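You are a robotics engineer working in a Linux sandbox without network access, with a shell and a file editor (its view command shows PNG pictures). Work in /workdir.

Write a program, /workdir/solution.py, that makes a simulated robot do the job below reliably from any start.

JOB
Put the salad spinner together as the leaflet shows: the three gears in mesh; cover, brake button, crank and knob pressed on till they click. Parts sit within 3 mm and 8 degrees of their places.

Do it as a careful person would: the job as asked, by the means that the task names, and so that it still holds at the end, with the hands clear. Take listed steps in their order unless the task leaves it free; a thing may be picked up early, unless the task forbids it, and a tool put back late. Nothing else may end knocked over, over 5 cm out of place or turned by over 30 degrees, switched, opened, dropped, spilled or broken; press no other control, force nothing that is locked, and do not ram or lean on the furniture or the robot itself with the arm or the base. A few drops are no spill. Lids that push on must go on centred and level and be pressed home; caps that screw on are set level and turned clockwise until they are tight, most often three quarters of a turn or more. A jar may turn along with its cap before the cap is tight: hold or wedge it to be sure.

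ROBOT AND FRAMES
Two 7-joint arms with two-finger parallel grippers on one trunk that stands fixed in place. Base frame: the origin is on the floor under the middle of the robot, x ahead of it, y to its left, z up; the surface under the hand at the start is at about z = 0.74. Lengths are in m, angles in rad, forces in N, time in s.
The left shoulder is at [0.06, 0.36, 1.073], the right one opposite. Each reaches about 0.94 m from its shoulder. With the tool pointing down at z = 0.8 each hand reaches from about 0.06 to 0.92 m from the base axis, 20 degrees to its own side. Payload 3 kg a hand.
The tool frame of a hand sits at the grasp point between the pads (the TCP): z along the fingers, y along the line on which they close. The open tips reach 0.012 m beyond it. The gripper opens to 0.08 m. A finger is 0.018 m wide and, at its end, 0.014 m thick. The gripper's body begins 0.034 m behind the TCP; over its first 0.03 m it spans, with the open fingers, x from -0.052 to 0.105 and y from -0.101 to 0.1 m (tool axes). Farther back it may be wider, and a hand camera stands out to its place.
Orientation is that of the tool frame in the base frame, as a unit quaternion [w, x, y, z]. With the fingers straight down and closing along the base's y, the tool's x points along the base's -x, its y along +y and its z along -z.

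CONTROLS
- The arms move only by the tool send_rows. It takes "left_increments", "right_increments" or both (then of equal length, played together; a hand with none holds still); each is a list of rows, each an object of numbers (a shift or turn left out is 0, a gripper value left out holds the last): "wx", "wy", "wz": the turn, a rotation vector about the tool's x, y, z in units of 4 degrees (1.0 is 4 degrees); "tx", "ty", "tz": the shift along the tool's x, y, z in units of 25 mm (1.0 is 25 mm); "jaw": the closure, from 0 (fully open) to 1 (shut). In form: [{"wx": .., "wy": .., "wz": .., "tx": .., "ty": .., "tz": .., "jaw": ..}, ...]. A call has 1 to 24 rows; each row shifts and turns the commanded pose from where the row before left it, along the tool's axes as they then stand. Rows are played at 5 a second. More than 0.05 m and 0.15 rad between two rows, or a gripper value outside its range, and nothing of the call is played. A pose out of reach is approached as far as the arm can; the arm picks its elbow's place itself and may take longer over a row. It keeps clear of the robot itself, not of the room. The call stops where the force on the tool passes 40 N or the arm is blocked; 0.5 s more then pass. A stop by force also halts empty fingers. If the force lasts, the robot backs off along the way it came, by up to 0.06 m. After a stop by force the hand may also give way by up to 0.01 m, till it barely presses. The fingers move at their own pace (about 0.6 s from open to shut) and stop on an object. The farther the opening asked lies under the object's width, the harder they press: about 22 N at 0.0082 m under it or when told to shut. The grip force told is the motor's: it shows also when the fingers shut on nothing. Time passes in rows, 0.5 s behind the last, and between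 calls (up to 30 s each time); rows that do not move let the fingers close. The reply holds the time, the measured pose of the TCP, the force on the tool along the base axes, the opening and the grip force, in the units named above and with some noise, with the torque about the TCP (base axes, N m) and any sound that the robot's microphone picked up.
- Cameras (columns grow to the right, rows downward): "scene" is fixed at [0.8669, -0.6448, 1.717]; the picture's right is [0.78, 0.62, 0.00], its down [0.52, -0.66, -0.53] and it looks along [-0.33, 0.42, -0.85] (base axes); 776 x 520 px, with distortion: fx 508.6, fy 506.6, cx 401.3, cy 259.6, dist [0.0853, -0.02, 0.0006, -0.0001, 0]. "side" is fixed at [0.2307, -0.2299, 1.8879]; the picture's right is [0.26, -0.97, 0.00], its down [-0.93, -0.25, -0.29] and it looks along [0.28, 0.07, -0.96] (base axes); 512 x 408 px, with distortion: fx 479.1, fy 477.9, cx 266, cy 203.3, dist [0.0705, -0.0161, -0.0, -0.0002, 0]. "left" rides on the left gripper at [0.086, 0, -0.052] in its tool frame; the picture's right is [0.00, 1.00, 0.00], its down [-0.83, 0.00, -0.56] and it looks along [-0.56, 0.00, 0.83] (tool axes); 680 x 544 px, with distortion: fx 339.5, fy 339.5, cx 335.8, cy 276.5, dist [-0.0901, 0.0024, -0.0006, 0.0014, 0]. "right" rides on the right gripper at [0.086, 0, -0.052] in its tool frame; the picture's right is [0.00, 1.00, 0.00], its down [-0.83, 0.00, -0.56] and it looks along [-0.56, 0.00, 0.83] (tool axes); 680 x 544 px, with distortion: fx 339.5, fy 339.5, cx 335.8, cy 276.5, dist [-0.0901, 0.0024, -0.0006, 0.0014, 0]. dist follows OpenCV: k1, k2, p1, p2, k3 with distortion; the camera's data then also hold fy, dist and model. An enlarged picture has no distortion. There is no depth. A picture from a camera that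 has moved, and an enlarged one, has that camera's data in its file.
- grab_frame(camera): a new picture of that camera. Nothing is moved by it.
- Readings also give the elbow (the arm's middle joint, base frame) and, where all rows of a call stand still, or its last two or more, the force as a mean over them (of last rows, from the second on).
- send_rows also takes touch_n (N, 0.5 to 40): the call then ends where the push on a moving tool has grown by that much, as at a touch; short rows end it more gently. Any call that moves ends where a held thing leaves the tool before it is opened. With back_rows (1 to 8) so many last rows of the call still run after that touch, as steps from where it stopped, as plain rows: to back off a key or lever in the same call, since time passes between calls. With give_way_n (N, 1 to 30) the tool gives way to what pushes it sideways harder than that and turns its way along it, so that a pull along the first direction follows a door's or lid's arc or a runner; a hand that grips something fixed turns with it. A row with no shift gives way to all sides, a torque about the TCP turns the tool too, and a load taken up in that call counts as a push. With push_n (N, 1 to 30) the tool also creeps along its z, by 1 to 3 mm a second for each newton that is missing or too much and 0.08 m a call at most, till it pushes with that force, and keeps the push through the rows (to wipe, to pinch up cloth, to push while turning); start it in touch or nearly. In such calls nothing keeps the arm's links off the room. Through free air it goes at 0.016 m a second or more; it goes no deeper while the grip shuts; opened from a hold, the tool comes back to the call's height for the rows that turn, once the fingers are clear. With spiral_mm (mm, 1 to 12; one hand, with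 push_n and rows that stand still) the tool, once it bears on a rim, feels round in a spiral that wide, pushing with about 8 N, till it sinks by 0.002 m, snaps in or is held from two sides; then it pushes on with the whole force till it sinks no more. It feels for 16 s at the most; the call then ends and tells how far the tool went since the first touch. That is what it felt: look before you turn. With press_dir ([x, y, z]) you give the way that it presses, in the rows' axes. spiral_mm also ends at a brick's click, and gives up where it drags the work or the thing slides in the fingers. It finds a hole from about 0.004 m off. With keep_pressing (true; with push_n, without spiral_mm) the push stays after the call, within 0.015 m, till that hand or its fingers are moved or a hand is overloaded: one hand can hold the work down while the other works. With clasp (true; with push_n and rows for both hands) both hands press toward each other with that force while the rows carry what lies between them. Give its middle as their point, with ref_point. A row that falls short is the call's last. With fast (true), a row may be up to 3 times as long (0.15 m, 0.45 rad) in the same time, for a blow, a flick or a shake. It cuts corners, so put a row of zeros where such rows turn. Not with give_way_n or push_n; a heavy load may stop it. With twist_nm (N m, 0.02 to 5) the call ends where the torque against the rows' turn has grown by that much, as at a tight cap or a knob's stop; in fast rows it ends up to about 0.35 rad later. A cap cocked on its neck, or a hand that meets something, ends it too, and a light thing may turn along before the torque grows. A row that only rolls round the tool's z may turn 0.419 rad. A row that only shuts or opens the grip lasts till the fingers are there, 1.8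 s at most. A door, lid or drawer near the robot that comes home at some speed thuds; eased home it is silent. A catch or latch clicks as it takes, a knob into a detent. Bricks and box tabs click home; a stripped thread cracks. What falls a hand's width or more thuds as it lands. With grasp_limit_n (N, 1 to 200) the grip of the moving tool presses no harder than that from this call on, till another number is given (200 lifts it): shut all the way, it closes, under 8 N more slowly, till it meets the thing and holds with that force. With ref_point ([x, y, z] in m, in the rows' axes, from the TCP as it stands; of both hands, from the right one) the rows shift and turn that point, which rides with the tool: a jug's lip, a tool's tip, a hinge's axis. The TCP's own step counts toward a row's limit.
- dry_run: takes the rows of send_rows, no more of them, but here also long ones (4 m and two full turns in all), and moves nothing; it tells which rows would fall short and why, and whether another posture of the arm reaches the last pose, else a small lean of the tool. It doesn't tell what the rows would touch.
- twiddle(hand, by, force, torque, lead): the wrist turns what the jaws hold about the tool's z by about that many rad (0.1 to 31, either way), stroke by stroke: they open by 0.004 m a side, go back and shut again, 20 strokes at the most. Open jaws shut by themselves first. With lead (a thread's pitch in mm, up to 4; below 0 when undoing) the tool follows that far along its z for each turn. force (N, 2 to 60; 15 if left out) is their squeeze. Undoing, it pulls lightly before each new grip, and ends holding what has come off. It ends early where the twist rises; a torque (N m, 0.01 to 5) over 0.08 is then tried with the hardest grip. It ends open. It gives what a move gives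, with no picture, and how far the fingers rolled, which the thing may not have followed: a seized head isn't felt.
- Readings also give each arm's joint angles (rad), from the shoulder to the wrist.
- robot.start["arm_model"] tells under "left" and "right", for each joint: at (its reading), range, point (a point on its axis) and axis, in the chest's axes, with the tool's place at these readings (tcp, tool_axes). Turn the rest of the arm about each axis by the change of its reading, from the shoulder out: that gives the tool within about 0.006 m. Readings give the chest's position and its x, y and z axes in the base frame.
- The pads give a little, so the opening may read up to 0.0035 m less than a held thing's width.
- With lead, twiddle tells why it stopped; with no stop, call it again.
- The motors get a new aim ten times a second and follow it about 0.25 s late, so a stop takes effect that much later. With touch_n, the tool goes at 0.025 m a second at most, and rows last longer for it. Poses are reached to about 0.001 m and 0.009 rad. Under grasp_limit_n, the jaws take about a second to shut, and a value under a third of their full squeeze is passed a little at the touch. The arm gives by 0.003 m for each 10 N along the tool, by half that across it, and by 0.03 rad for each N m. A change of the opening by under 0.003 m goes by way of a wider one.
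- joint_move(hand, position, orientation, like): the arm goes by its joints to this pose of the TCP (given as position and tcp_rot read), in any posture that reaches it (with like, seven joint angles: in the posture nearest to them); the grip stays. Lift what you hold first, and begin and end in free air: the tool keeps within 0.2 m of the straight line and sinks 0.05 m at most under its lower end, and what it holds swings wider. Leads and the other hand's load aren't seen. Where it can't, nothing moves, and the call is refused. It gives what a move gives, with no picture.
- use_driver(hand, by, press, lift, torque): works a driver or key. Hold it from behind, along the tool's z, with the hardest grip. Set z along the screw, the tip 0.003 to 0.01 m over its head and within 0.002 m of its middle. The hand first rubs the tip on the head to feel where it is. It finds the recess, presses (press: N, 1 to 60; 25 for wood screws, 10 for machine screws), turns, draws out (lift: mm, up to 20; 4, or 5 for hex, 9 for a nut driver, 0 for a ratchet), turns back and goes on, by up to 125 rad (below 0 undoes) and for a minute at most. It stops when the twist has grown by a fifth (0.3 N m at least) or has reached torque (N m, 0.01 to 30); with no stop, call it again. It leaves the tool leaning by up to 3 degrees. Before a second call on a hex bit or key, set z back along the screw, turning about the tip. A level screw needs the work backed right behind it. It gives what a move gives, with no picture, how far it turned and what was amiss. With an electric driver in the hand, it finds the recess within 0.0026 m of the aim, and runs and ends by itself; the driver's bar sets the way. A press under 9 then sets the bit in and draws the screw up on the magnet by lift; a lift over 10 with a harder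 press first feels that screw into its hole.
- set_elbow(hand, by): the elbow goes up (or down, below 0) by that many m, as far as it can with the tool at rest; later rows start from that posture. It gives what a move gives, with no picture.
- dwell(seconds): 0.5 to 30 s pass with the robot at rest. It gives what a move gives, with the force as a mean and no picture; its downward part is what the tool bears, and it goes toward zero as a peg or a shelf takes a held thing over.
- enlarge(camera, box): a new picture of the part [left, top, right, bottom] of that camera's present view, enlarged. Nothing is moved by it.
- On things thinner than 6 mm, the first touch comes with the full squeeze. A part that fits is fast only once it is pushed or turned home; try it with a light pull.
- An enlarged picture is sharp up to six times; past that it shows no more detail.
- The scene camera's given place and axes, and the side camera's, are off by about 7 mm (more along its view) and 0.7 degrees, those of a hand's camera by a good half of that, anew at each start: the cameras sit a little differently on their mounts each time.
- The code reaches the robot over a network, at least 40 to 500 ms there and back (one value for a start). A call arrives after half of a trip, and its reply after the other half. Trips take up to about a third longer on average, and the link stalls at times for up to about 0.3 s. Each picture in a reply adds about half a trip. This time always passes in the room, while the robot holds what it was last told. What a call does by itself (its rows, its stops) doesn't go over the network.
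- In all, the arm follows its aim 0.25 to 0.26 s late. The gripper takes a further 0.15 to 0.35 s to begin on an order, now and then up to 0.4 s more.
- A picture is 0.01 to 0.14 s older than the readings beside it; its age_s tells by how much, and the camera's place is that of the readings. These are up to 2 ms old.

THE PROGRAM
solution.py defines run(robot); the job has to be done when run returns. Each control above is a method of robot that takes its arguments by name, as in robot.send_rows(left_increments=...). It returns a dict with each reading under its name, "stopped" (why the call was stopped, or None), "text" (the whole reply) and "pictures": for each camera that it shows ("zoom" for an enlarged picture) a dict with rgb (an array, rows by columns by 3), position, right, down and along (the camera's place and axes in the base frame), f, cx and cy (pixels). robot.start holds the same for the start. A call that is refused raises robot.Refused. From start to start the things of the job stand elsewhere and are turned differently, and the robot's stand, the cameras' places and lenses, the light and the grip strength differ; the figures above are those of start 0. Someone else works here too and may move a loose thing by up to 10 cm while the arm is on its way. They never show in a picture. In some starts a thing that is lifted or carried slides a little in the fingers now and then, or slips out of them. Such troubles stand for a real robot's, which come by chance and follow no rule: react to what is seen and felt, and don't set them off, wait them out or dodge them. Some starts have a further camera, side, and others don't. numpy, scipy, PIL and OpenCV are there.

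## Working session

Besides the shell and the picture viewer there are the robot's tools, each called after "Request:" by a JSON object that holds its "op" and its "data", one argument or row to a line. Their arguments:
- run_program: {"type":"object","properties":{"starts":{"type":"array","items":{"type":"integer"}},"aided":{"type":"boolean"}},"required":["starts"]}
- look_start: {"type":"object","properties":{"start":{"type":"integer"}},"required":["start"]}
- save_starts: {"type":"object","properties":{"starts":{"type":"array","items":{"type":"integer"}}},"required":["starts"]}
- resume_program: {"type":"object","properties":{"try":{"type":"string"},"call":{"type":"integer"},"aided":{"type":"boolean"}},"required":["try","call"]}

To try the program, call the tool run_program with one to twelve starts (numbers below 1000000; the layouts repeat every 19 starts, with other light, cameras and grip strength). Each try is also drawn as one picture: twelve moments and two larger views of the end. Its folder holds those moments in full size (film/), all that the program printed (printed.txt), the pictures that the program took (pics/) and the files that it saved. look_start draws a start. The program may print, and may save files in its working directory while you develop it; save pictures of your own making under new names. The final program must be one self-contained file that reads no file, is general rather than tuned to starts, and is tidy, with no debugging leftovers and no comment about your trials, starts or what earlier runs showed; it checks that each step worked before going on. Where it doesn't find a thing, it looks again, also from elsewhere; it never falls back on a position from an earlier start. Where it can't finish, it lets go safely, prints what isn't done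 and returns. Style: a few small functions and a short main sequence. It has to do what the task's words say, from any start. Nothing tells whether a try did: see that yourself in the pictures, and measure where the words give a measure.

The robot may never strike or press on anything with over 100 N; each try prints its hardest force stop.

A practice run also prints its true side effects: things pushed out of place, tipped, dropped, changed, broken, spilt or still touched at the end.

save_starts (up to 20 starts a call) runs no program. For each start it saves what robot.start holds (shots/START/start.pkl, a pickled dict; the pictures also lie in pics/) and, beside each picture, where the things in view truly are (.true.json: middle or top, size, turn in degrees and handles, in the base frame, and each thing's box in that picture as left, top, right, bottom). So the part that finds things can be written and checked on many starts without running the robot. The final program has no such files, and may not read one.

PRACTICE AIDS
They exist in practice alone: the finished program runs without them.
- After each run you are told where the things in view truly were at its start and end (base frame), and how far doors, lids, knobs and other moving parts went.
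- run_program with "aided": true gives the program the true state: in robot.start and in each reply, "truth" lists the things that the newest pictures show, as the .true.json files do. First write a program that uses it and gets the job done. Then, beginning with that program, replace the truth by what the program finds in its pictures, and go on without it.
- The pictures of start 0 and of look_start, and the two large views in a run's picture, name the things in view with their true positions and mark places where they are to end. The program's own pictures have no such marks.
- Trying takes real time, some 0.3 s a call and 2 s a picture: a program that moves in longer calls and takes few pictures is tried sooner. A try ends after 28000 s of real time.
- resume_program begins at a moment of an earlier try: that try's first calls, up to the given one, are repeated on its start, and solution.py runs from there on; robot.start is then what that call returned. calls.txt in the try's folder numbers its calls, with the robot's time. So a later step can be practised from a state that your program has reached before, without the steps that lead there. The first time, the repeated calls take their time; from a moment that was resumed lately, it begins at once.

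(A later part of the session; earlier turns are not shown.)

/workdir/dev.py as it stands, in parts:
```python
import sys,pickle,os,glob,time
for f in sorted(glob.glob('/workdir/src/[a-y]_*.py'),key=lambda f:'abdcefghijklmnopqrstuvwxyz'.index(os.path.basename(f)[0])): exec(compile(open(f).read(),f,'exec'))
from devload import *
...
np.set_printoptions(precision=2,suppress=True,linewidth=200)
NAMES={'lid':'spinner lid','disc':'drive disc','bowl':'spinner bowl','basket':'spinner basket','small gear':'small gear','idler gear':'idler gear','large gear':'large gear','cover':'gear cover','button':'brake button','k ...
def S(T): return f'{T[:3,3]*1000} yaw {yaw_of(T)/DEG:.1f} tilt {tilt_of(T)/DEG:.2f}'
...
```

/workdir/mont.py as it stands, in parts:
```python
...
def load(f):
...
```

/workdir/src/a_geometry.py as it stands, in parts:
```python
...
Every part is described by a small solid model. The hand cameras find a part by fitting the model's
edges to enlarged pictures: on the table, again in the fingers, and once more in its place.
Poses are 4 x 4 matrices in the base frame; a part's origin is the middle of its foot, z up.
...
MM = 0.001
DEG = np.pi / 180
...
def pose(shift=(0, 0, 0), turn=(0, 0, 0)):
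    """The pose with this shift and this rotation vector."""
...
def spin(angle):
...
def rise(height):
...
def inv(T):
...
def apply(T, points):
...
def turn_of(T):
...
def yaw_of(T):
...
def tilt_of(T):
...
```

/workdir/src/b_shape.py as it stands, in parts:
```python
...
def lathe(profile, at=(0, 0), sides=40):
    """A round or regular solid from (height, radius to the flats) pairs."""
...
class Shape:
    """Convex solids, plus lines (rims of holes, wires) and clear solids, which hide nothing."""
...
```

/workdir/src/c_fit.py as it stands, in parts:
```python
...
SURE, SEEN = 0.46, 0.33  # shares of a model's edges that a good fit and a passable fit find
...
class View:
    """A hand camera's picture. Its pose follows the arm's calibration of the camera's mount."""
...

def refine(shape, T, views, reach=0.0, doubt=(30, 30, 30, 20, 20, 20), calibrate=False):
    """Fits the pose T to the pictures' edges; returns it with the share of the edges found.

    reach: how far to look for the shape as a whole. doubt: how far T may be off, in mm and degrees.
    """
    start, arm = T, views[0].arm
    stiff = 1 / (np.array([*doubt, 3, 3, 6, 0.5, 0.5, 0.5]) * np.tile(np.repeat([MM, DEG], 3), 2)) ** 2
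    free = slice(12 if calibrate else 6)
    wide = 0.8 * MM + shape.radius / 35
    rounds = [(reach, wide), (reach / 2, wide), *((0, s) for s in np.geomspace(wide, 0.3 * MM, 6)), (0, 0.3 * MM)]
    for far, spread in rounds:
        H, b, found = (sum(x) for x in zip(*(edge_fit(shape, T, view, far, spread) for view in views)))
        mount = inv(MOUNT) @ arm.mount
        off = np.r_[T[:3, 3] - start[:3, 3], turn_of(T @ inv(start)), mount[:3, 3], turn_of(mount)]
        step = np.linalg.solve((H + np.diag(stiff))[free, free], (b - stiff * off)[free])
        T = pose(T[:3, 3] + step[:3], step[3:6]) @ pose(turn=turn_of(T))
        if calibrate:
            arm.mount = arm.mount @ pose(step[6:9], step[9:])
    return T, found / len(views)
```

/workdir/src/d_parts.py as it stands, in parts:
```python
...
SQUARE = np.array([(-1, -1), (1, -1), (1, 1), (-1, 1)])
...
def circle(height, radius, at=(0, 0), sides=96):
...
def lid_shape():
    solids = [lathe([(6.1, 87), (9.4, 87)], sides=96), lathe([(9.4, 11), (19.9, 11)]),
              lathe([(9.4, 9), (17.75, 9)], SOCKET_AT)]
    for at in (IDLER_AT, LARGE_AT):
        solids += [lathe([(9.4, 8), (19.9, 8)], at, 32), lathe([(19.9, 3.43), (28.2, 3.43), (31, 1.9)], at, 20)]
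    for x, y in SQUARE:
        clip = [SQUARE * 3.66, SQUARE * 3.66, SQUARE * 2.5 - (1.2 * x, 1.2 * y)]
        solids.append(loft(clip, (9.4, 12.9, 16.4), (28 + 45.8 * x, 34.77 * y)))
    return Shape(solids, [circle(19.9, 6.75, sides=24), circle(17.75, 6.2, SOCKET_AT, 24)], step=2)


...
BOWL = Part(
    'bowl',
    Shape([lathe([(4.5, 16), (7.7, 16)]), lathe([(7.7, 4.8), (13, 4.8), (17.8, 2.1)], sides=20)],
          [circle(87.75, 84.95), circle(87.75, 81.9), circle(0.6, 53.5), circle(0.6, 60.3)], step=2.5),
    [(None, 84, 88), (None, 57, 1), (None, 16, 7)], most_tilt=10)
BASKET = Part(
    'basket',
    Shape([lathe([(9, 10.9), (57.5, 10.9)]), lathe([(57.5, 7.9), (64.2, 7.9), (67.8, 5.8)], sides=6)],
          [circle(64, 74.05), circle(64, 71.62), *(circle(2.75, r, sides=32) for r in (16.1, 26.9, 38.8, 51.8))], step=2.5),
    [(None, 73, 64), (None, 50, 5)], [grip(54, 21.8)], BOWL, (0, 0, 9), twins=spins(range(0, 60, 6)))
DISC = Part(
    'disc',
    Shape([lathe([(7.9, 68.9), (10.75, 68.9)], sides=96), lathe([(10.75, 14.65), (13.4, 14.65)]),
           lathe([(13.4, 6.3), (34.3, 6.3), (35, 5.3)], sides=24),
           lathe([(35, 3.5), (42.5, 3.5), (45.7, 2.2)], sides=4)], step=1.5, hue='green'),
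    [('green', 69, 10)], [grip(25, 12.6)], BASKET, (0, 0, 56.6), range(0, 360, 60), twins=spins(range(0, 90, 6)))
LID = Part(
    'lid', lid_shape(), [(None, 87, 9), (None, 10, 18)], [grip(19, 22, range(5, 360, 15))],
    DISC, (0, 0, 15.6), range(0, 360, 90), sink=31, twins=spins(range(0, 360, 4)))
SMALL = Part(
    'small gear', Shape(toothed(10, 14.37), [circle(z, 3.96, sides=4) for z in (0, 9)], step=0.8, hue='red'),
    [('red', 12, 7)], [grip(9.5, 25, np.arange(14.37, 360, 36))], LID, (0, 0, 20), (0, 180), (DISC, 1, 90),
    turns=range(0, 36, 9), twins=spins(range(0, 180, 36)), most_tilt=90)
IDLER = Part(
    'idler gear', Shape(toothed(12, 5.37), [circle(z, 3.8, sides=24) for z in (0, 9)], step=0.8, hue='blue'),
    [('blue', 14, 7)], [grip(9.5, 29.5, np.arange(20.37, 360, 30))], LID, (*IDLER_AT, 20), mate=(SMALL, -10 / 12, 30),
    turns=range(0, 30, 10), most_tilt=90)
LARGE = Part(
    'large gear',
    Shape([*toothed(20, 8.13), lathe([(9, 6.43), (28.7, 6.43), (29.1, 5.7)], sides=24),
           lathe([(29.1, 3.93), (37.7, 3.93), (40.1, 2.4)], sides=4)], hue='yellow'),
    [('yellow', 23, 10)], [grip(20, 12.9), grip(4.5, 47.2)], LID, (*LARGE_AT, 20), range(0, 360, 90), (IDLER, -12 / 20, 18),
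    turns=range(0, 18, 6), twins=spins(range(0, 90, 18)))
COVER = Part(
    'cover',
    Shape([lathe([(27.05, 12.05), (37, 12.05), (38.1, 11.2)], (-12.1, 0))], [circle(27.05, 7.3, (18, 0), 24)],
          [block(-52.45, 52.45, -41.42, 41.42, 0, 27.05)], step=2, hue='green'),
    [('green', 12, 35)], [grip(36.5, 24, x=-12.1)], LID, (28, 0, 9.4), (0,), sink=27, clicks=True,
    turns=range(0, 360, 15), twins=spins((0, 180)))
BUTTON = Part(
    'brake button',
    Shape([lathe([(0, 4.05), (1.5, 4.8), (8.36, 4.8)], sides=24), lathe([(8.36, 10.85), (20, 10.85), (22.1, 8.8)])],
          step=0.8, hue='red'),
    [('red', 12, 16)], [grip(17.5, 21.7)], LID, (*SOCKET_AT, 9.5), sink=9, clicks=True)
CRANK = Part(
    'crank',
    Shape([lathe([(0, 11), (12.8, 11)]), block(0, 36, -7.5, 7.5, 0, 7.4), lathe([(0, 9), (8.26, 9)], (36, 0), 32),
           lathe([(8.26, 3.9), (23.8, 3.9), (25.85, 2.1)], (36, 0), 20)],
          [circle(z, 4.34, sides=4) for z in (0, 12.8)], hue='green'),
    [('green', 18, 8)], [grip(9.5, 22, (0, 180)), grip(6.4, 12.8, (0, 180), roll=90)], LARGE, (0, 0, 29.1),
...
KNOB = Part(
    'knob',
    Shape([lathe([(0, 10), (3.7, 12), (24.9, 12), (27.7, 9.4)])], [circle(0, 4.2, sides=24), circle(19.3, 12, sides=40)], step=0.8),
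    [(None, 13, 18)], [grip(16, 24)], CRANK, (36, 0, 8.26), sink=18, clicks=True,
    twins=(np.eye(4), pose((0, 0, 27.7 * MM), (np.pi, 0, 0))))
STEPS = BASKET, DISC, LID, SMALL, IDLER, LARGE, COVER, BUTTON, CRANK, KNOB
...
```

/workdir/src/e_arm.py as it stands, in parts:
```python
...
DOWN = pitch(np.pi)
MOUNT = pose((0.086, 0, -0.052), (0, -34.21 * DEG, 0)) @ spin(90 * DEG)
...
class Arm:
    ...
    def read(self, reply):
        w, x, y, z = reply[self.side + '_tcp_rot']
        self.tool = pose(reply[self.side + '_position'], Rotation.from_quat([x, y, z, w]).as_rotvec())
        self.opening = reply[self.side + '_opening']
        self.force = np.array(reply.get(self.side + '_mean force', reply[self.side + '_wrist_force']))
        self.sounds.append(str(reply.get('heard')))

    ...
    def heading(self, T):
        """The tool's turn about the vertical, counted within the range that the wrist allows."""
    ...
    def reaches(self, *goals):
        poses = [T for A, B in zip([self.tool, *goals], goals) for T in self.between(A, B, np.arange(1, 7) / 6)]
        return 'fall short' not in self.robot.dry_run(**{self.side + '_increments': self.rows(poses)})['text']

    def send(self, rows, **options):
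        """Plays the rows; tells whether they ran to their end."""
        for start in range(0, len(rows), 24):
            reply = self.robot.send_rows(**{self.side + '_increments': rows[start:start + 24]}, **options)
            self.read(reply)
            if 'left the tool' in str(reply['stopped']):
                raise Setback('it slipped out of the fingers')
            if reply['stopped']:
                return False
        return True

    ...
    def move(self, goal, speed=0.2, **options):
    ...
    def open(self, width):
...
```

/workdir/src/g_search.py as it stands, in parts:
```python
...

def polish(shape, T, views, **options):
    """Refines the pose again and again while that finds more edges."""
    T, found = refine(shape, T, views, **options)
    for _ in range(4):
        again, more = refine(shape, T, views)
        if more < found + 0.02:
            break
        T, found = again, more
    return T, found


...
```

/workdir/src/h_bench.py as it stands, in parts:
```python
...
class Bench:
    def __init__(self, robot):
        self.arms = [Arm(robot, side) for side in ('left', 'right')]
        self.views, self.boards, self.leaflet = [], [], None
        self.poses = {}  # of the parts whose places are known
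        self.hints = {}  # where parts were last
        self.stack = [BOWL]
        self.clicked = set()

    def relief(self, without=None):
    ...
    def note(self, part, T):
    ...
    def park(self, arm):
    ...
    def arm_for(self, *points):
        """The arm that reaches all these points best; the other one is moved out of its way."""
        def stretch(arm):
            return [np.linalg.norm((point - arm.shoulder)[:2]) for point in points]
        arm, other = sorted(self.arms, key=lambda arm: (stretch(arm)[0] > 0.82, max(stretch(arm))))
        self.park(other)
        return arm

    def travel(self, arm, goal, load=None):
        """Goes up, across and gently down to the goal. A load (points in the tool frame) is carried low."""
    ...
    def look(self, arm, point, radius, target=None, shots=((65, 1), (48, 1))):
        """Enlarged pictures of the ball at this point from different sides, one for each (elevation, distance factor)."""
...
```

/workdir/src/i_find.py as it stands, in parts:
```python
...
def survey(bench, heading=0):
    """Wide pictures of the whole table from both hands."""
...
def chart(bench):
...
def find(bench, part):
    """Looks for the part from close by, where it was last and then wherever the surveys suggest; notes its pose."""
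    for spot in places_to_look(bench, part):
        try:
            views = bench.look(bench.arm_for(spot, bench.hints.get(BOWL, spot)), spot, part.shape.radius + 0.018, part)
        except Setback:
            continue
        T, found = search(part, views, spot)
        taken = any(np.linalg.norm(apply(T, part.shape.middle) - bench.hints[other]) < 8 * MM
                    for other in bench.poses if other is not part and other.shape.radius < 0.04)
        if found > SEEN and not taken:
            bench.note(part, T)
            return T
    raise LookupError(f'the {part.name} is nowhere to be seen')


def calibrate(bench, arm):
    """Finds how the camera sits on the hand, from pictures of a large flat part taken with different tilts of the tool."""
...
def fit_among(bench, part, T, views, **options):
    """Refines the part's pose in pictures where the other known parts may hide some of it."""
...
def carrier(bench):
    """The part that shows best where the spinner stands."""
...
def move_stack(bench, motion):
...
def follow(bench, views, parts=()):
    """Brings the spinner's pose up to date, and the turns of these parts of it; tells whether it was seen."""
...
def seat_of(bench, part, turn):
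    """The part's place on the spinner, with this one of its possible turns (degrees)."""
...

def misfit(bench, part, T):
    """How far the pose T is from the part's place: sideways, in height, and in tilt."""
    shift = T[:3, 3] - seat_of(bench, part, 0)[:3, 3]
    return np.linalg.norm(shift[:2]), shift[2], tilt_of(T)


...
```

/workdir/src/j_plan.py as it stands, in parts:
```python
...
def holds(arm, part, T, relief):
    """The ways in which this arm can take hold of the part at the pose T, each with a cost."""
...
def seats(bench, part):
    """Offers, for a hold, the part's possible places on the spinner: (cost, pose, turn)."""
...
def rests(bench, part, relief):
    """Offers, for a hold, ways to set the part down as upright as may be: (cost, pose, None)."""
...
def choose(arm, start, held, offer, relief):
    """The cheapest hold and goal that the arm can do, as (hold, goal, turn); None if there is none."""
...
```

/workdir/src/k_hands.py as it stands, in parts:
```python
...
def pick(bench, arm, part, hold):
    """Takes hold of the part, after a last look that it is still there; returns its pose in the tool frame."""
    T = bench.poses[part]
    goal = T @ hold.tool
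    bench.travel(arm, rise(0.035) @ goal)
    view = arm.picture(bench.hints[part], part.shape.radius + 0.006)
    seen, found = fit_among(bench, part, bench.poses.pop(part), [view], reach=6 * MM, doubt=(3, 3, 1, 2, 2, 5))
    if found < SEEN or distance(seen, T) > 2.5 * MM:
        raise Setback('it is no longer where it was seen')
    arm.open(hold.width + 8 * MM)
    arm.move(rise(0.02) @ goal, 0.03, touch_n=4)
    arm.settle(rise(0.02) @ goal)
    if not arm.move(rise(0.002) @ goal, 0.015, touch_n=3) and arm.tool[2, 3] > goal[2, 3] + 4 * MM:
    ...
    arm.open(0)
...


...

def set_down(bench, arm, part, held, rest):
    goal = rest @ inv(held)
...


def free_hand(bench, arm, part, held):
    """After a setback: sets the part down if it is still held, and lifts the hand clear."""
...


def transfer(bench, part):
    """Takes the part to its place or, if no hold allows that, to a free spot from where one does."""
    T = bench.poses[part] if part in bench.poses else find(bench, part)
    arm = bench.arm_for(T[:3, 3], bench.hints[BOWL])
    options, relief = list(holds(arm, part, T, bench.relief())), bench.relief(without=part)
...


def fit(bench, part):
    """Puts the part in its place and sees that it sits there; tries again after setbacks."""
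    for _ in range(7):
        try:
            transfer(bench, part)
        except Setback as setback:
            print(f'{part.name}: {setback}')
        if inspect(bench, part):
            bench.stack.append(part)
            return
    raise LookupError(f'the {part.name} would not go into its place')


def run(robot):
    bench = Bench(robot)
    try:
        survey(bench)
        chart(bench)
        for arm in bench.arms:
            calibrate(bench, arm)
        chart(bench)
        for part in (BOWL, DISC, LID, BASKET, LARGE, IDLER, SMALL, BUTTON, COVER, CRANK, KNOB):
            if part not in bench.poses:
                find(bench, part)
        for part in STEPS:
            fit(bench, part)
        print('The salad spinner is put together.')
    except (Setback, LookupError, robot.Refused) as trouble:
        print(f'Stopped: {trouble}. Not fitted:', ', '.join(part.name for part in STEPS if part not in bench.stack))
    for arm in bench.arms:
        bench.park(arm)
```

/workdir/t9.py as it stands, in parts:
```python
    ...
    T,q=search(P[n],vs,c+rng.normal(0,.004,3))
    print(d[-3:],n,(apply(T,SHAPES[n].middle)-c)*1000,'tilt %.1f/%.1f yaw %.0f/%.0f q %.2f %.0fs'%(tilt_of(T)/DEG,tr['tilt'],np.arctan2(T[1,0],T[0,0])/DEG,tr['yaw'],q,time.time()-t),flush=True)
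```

```bash
cd /workdir && python3 - <<'E'
p='src/d_parts.py'; s=open(p).read()
s=s.replace("solids = [lathe([(6.1, 87), (9.4, 87)], sides=96),","solids = [lathe([(0, 70), (6.1, 70)]), lathe([(6.1, 87), (9.4, 87)], sides=96),")
s=s.replace("Shape([lathe([(7.9, 68.9), (10.75, 68.9)], sides=96), lathe([(10.75, 14.65), (13.4, 14.65)]),","Shape([lathe([(7.9, 68.9), (10.75, 68.9)], sides=96), lathe([(0, 14.65), (13.4, 14.65)]),")
s=s.replace("Shape([lathe([(9, 10.9), (57.5, 10.9)]), lathe","Shape([lathe([(0, 16.1), (2.5, 16.1)]), lathe([(9, 10.9), (57.5, 10.9)]), lathe")
s=s.replace("*(circle(2.75, r, sides=32) for r in (16.1, 26.9, 38.8, 51.8))]","circle(13.5, 65.9), *(circle(2.75, r, sides=32) for r in (25.7, 28.1, 37.6, 40, 50.6, 53))]")
open(p,'w').write(s)
p='src/g_search.py'; s=open(p).read()
s=s.replace('''def polish(shape, T, views, **options):
    """Refines the pose again and again while that finds more edges."""
    T, found = refine(shape, T, views, **options)
    for _ in range(4):
        again, more = refine(shape, T, views)''','''def polish(shape, T, views, reach=0.0, **options):
    """Refines the pose again and again while that finds more edges."""
    T, found = refine(shape, T, views, reach, **options)
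    for _ in range(4):
        again, more = refine(shape, T, views, **options)''')
open(p,'w').write(s)
p='src/h_bench.py'; s=open(p).read()
s=s.replace("        self.views, self.boards","        self.active = self.arms[0]\n        self.views, self.boards")
s=s.replace('''        arm, other = sorted(self.arms, key=lambda arm: (stretch(arm)[0] > 0.82, max(stretch(arm))))
        self.park(other)
        return arm
''','''        self.active, other = sorted(self.arms, key=lambda arm: (stretch(arm)[0] > 0.82, max(stretch(arm))))
        self.park(other)
        return self.active
''')
open(p,'w').write(s)
p='src/i_find.py'; s=open(p).read()
a=s.index('def misfit')
s=s[:a]+'''def in_place(bench, part):
    T = bench.poses[part]
    shift = T[:3, 3] - seat_of(bench, part, 0)[:3, 3]
    return np.linalg.norm(shift[:2]) < (2.5 if LID in bench.stack else 5) * MM and abs(shift[2]) < 2.5 * MM and tilt_of(T) < 5 * DEG


def inspect(bench, part):
    """Looks at the spinner, and at the part if it was left on it; forgets the part's pose if it is not seen there."""
    point = apply(seat_of(bench, part, 0), part.shape.middle)
    left_there = part in bench.poses and np.linalg.norm(bench.hints[part] - point) < 0.04
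    arm = bench.active if left_there else bench.arm_for(point)
    views = bench.look(arm, point, 0.07 if LID in bench.stack else 0.105, part)
    hides_the_rest = left_there and LID not in bench.stack
    if not hides_the_rest and not follow(bench, views, (part.base,)):
        before = bench.poses[carrier(bench)]
        motion = find(bench, carrier(bench)) @ inv(before)
        bench.note(carrier(bench), before)
        move_stack(bench, motion)
    if left_there:
        T, found = fit_among(bench, part, bench.poses.pop(part), views, reach=5 * MM, doubt=(5, 5, 5, 8, 8, 15))
        if found > SEEN:
            bench.note(part, T)


'''
open(p,'w').write(s)
p='src/k_hands.py'; s=open(p).read()
s=s.replace('''    T = bench.poses[part] if part in bench.poses else find(bench, part)
    arm = bench.arm_for''','''    T = bench.poses[part]
    arm = bench.arm_for''')
a=s.index('def fit(')
s=s[:a]+'''def fit(bench, part):
    """Puts the part in its place and sees that it sits there; tries again after setbacks."""
    for _ in range(8):
        try:
            if part not in bench.poses:
                find(bench, part)
            if in_place(bench, part) and (part in bench.clicked or not part.clicks):
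                return bench.stack.append(part)
            transfer(bench, part)
        except Setback as setback:
            print(f'{part.name}: {setback}')
        inspect(bench, part)
    raise LookupError(f'the {part.name} would not go into its place')


def run(robot):
    bench = Bench(robot)
    try:
        survey(bench)
        chart(bench)
        for arm in bench.arms:
            calibrate(bench, arm)
        chart(bench)
        for part in (BOWL, DISC, LID, BASKET, LARGE, IDLER, SMALL, BUTTON, COVER, CRANK, KNOB):
            if part not in bench.poses:
                find(bench, part)
        for part in STEPS:
            fit(bench, part)
        print('The salad spinner is put together.')
    except (Setback, LookupError, robot.Refused) as trouble:
        print(f'Stopped: {trouble}. Not fitted:', ', '.join(part.name for part in STEPS if part not in bench.stack))
    for arm in bench.arms:
        bench.park(arm)
'''
open(p,'w').write(s)
E
cat > devwrap.py <<'E'
# ---- dev only: tracing
import time,traceback,pickle
np.set_printoptions(precision=1,suppress=True,linewidth=200)
_NAMES={'lid':'spinner lid','disc':'drive disc','bowl':'spinner bowl','basket':'spinner basket','cover':'gear cover','knob':'spinner knob','crank':'spinner crank'}
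_D=dict(robot=None,clock=0,truth={},f=None,stage=[],t0=time.time())
def _S(T): return f'{T[:3,3]*1000} yaw {yaw_of(T)/DEG:.1f} tilt {tilt_of(T)/DEG:.1f}'
def _say(*a):
    print(f"{_D['clock']:5.0f} #{len(_D['robot'].log)-1:<4d}",*a,file=_D['f'],flush=True)
def _err(part,T):
    t=_D['truth'].get(_NAMES.get(part.name,part.name))
    return '' if t is None else f"| err {(apply(T,part.shape.middle)-t['centre'])*1000} true tilt {t['tilt']:.0f} yaw {t['yaw']:.0f}"
class _Logged:
    def __init__(s,robot):
        s._r=robot; s.start=robot.start; s.Refused=robot.Refused; s.log=[('start',{},s._strip(robot.start),None)]
    def _strip(s,r):
        q={k:v for k,v in r.items() if k!='pictures'}
        q['pictures']={c:{k:v for k,v in p.items() if k!='rgb'} for c,p in r.get('pictures',{}).items()}
        for t in r.get('truth',[]): _D['truth'][t['name']]=t
        _D['clock']=r.get('clock',_D['clock'])
        return q
    def __getattr__(s,n):
        f=getattr(s._r,n)
        def g(**k):
            r=f(**k); s.log.append((n,k,s._strip(r),_D['stage'][-1] if _D['stage'] else None))
            if n=='dry_run' and 'fall short' in r['text']: _say('   dry:',r['text'][:150].replace('\n',' '))
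            if r.get('heard'): _say('   HEARD',r['heard'])
            if r.get('stopped') and not _D['stage'][-1].startswith('press'): _say('   stopped in',_D['stage'][-1],':',r['stopped'][:110])
            if n=='send_rows' and _D['stage'][-1].startswith('press'):
                sd='left' if 'left_increments' in k else 'right'
                _say('   push',k.get('push_n','touch'),'off',(np.array(r[sd+'_position'])-_D['goal'][:3,3])*1000,'F',r.get(sd+'_mean force',r[sd+'_wrist_force']),'open',r[sd+'_opening'],(r['stopped'] or '')[:50])
            return r
        return g
def _wrap(name,after=None,before=None,stage=True):
    f=globals()[name]
    def g(*a,**k):
        part=next((x for x in a if isinstance(x,Part)),None)
        if stage: _D['stage'].append(name+(' '+part.name if part else ''))
        if before: before(*a,**k)
        t=time.process_time()
        try: r=f(*a,**k)
        except (Setback,LookupError) as e:
            if name in('transfer','find','inspect','calibrate'): _say('!!',name,part and part.name,e)
            raise
        finally:
            if stage: _D['stage'].pop()
        _D['dt']=time.process_time()-t
        if after: after(r,*a,**k)
        return r
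    globals()[name]=g
_FITS=[]
def _keep(kind,part,T,views,r,k): _FITS.append((kind,part.name,T,[(v.call,v.arm.side,v.arm.mount) for v in views],r,k,{p.name:P for p,P in _D['bench'].poses.items()}))
_vi=View.__init__
def _vinit(s,*a): _vi(s,*a); s.call=len(_D['robot'].log)-1
View.__init__=_vinit
_wrap('survey',lambda r,b,*a:_say('survey done'),lambda b,*a:_D.update(bench=b))
_wrap('chart',lambda r,b:_say('chart',len(b.boards),b.leaflet is not None and _S(b.leaflet)))
_wrap('calibrate',lambda r,b,a:_say('calib',a.side,(inv(MOUNT)@a.mount)[:3,3]*1000,turn_of(inv(MOUNT)@a.mount)/DEG,[(p.name,_err(p,T)) for p,T in b.poses.items()][-1]))
_wrap('search',lambda r,p,v,s:(_keep('search',p,s,v,r,{}),_say('search',p.name,v[0].arm.side[0],_S(r[0]),'q %.2f %.0fs'%(r[1],_D['dt']),_err(p,r[0]))),stage=False)
_wrap('find')
_wrap('fit_among',lambda r,b,p,T,v,**k:(_keep('among',p,T,v,r,k),_say('  fit',p.name,len(v),'moved',(r[0][:3,3]-T[:3,3])*1000,'yaw %.1f tilt %.1f q %.2f'%(yaw_of(r[0]@inv(T))/DEG,tilt_of(r[0])/DEG,r[1]),_err(p,r[0]))),stage=False)
_wrap('choose',lambda r,arm,T,h,*a:_say('choose',arm.side,len(h),r and 'tool tilt %.0f lean %.0f head %.0f -> %s head %.0f turn %s'%(tilt_of(T@r[0].tool@DOWN)/DEG,tilt_of(r[0].tool@DOWN)/DEG,arm.heading(T@r[0].tool)/DEG,_S(r[1]),arm.heading(r[1]@r[0].tool)/DEG,r[2]),r and r[0].tool[:3,3]*1000,'%.0fs'%_D['dt']))
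_wrap('pick',lambda r,b,arm,p,h:_say('picked',p.name,'opening %.1f'%(arm.opening*1000),'off',(r@h.tool)[:3,3]*1000))
_pol=polish
def polish(shape,T,views,*a,**k):
    r=_pol(shape,T,views,*a,**k); _D['q']=r[1]; return r
_wrap('in_hand',lambda r,arm,p,h:_say('  in hand moved',(r[:3,3]-h[:3,3])*1000,turn_of(r@inv(h))/DEG,'q %.2f'%_D['q'],_err(p,arm.tool@r)))
_wrap('press',lambda r,*a:_say('  press',r),lambda arm,p,g:(_D.update(goal=g),_say('  pre off',(arm.tool[:3,3]-g[:3,3])*1000,turn_of(arm.tool@inv(g))/DEG)))
_wrap('in_place',lambda r,b,p:_say('in place',p.name,r,(b.poses[p][:3,3]-seat_of(b,p,0)[:3,3])*1000,'rel yaw %.1f'%(yaw_of(inv(seat_of(b,p,0))@b.poses[p])/DEG)),stage=False)
for _n in('inspect','transfer','insert','set_down','free_hand','let_go'): _wrap(_n)
_wrap('fit',None,lambda b,p:_say('=====',p.name))
_run=run
def run(robot):
    _D['f']=open('trace.txt','w'); _D['robot']=r=_Logged(robot); _D['stage'].append('main')
    try: _run(r)
    except Exception: traceback.print_exc(); traceback.print_exc(file=_D['f'])
    finally:
        _say('END real %.0f'%(time.time()-_D['t0'])); pickle.dump(r.log,open('log.pkl','wb')); pickle.dump(_FITS,open('fits.pkl','wb'))
E
cat > mk.sh <<'E'
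#!/bin/sh
# mk.sh dev | final
cd /workdir
F="src/a_geometry.py src/b_shape.py src/d_parts.py src/c_fit.py src/g_search.py src/e_arm.py src/f_survey.py src/h_bench.py src/i_find.py src/j_plan.py src/k_hands.py"
if [ "$1" = dev ]; then shift; python3 build.py $F devwrap.py "$@"; else python3 build.py $F; fi
python3 -c "import ast;ast.parse(open('solution.py').read())" && python3 -m pyflakes solution.py 2>/dev/null; wc -l solution.py
E
chmod +x mk.sh; ./mk.sh dev; cat > fake.py <<'E'
# kinematic fake robot for smoke tests of the planner (no pictures)
exec(open('dev.py').read())
import json
SHAPES={p.name:p for p in (BOWL,*STEPS)}
class Fake:
    Refused=RuntimeError
    def __init__(s,k):
        s.start=pickle.load(open(f'shots/{k}/start.pkl','rb')); s.state=dict(s.start); s.n=0
    def dry_run(s,**k): return {'text':'ok'}
    def send_rows(s,**k):
        side='left' if 'left_increments' in k else 'right'; w,x,y,z=s.state[side+'_tcp_rot']
        T=pose(s.state[side+'_position'],Rotation.from_quat([x,y,z,w]).as_rotvec())
        for r in k[side+'_increments']:
            t=np.array([r.get('t'+c,0) for c in 'xyz'])*.025; w=np.array([r.get('w'+c,0) for c in 'xyz'])*4*DEG
            assert np.linalg.norm(t)<.05 and np.linalg.norm(w)<.15,(t,w)
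            T=T@pose(t,w); s.n+=1
            if 'jaw' in r: s.state[side+'_opening']=.08*(1-r['jaw'])
        x,y,z,w=Rotation.from_matrix(T[:3,:3]).as_quat(); s.state[side+'_position']=T[:3,3]; s.state[side+'_tcp_rot']=[w,x,y,z]
        return dict(s.state)
Arm.picture=lambda s,p,r: type('V',(),dict(T=s.tool@MOUNT))
def world(k):
    rb=Fake(k); b=Bench(rb); tr={}
    for f in glob.glob(f'shots/{k}/**/*.true.json',recursive=True):
        j=json.load(open(f)); j=j['things'] if isinstance(j,dict) and 'things' in j else j
        for t in j: tr[t['name'],round(t['centre'][1],2)]=t
    for (n,_),t in tr.items():
        T=pose((*t['centre'][:2],t['foot_top_z'][0]),(0,0,t['yaw']*DEG))
        if n=='prep board': b.boards.append(apply(T,np.c_[SQUARE*(.168,.131),[0]*4])[:,:2])
        elif 'leaflet' in n: b.leaflet=T@spin(np.pi/2)@pose((-.099,0,0))
        else:
            p=next(p for p in SHAPES.values() if NAMES.get(p.name,p.name)==n)
            if t['tilt']>3: T[2,3]=.752
            b.note(p,T@pose((-.017,0,0)) if p is CRANK else T)
    return rb,b
if __name__=='__main__':
  for k in map(int,sys.argv[1:]):
    rb,b=world(k); s=f'{k}:'; t=time.time()
    for p in STEPS:
        T=b.poses[p]; arm=b.arm_for(T[:3,3],b.hints[BOWL])
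        b.look(arm,b.hints[p],p.shape.radius+.018,p)
        o,rel=list(holds(arm,p,T,b.relief())),b.relief(without=p)
        plan=choose(arm,T,o,seats(b,p),rel)
        if not plan:
            plan=choose(arm,T,o,rests(b,p,rel),rel); s+=f' {p.name} RELAY({len(o)}) {plan and plan[1][:2,3]}'
            if plan:
                b.note(p,plan[1]); T=plan[1]; arm=b.arm_for(T[:3,3],b.hints[BOWL]); o=list(holds(arm,p,T,b.relief())); plan=choose(arm,T,o,seats(b,p),rel)
        if not plan: s+=' FAIL'; b.note(p,seat_of(b,p,0)); b.stack.append(p); continue
        h,g,turn=plan; s+=f' {p.name[:3]}:{arm.side[0]}{tilt_of(h.tool@DOWN)/DEG:.0f}/{h.tool[2,3]*1000-3.5-p.grips[0][0][2,3]*1000:.0f}'
        b.travel(arm,rise(.035)@T@h.tool); arm.move(T@h.tool); del b.poses[p]; arm.open(h.width)
        b.travel(arm,rise((p.sink+12)*MM)@g@h.tool,apply(inv(h.tool),p.shape.cloud)); b.note(p,g); 
        b.look(arm,b.hints[p],.07,p); b.stack.append(p)
    print(s,rb.n//5,'s','%.0f'%(time.time()-t),flush=True)
E
sed -i "s/'abdcefghijklmnopqrstuvwxyz'/'abdcgefhijklmnopqrstuvwxyz'/" dev.py; (python3 fake.py 0 1 2 3 4 5 6 7 8 > v/o1.txt 2>&1 & python3 fake.py 9 10 11 12 13 14 15 16 17 18 > v/o2.txt 2>&1; wait); cat v/o1.txt v/o2.txt
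```

```text
1335 solution.py
0: bas:l0/0 dis:l0/0 lid:r0/0 sma:l0/0 idl:r0/0 lar:r0/0 cov:r0/-0 bra:r0/0 cra:r30/2 kno:r0/0 196 s 17
1: bas:l0/0 dis:l0/0 lid:r0/0 sma:l0/0 idl:l0/0 lar:l0/0 cov:r0/0 bra:r0/0 cra:l0/0 kno:r0/0 197 s 15
2: bas:l0/0 dis:l0/0 lid:r0/0 small gear RELAY(21) [0.38 0.1 ] sma:r0/0 idl:l15/1 lar:l0/0 cov:r0/0 bra:r0/0 cra:r30/2 kno:r0/0 202 s 15
3: bas:l0/0 dis:l0/0 lid:r0/0 sma:l0/0 idl:l0/0 lar:r0/0 cov:r0/0 bra:r0/0 cra:r0/0 kno:r0/0 200 s 16
4: bas:l0/0 dis:l0/0 lid:r0/0 sma:r0/0 idl:r0/0 lar:l0/0 cov:r0/-0 bra:r0/0 cra:r0/0 kno:r0/0 191 s 15
5: bas:l0/0 dis:l0/0 lid:r0/0 sma:r0/0 idl:r0/0 lar:r0/0 cov:r0/0 bra:r0/0 cra:r0/0 kno:r0/0 187 s 14
6: bas:l0/0 dis:l0/0 lid:r0/0 sma:l0/0 idl:r15/1 lar:l0/0 cov:r0/-0 bra:r0/0 cra:r0/0 kno:r0/0 209 s 16
7: bas:l0/0 dis:l0/0 lid:r0/0 sma:l0/0 idl:r0/0 lar:r0/0 cov:r0/0 bra:r0/0 cra:r0/0 kno:r0/0 194 s 15
8: bas:l0/0 dis:l0/0 lid:r0/0 sma:l0/0 idl:r0/0 lar:l0/0 cov:r0/0 bra:r0/0 crank RELAY(0) None FAIL kno:r0/0 205 s 15
9: bas:l15/-0 dis:r15/-0 lid:r0/0 sma:l15/1 idl:r0/-0 lar:r0/0 cov:r0/0 bra:r0/0 cra:r0/0 kno:r0/0 205 s 15
10: bas:l0/0 dis:l0/0 lid:r0/0 sma:l0/0 idl:l0/0 lar:l0/0 cov:r0/0 bra:l0/0 cra:r0/0 kno:r0/0 211 s 15
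11: bas:l0/0 dis:l0/0 lid:r0/0 sma:l0/0 idl:r0/0 lar:l0/0 cov:r0/0 bra:r0/0 cra:r0/0 kno:r0/0 215 s 15
12: bas:l0/0 dis:l0/0 lid:r0/0 sma:l0/0 idl:l15/1 lar:r0/0 cov:r0/-0 bra:r0/0 cra:r0/0 kno:r0/0 207 s 15
13: bas:l0/0 dis:l0/0 lid:r0/0 sma:l0/0 idl:l0/0 lar:l0/0 cov:r0/0 bra:r0/0 crank RELAY(0) None FAIL kno:r0/0 185 s 15
14: bas:l0/-0 dis:r0/0 lid:r0/0 sma:r0/0 idl:r0/0 lar:r0/0 cov:r0/0 bra:r15/1 cra:r0/0 kno:r0/0 193 s 15
15: bas:l0/0 dis:r0/0 lid:r0/0 sma:r0/0 idl:l0/0 lar:r0/0 cov:r0/0 bra:r0/0 cra:r0/0 kno:r0/0 202 s 15
16: bas:l0/0 dis:l0/0 lid:r0/0 sma:l0/0 idl:l0/0 lar:l15/-0 cov:l0/0 bra:r0/0 cra:r15/1 kno:r0/0 208 s 15
17: bas:l0/0 dis:l0/0 lid:r0/0 sma:l0/0 idl:l0/0 lar:l0/0 cov:r0/0 bra:l0/0 cra:r0/0 kno:r0/0 205 s 15
18: bas:l0/0 dis:l0/0 lid:r0/0 sma:l0/0 idl:r0/0 lar:r0/0 cov:r0/0 bra:r0/0 crank RELAY(1) [ 0.48 -0.27] cra:r15/4 kno:r0/0 200 s 10
```

```bash
cd /workdir && ls && wc -l src/* devwrap.py && cat mk.sh
```

```text
M5.pkl
M5b.pkl
MT7.pkl
build.py
dev.py
devload.py
devlog.py
devwrap.py
dimfit.py
dims.py
exp1.py
exp2.py
fake.py
lib0.py
mk.sh
mont.py
pics
runs
shots
solution.py
src
start0
summ.py
t1.py
t10.py
t11.py
t12.py
t13.py
t2.py
t3.py
t4.py
t5.py
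t6.py
t7.py
t8.py
t9.py
v
   87 src/a_geometry.py
  101 src/b_shape.py
  180 src/c_fit.py
  119 src/d_parts.py
  126 src/e_arm.py
   90 src/f_survey.py
   51 src/g_search.py
  102 src/h_bench.py
  142 src/i_find.py
   97 src/j_plan.py
  163 src/k_hands.py
   77 devwrap.py
 1335 total
#!/bin/sh
# mk.sh dev | final
cd /workdir
F="src/a_geometry.py src/b_shape.py src/d_parts.py src/c_fit.py src/g_search.py src/e_arm.py src/f_survey.py src/h_bench.py src/i_find.py src/j_plan.py src/k_hands.py"
if [ "$1" = dev ]; then shift; python3 build.py $F devwrap.py "$@"; else python3 build.py $F; fi
python3 -c "import ast;ast.parse(open('solution.py').read())" && python3 -m pyflakes solution.py 2>/dev/null; wc -l solution.py
```

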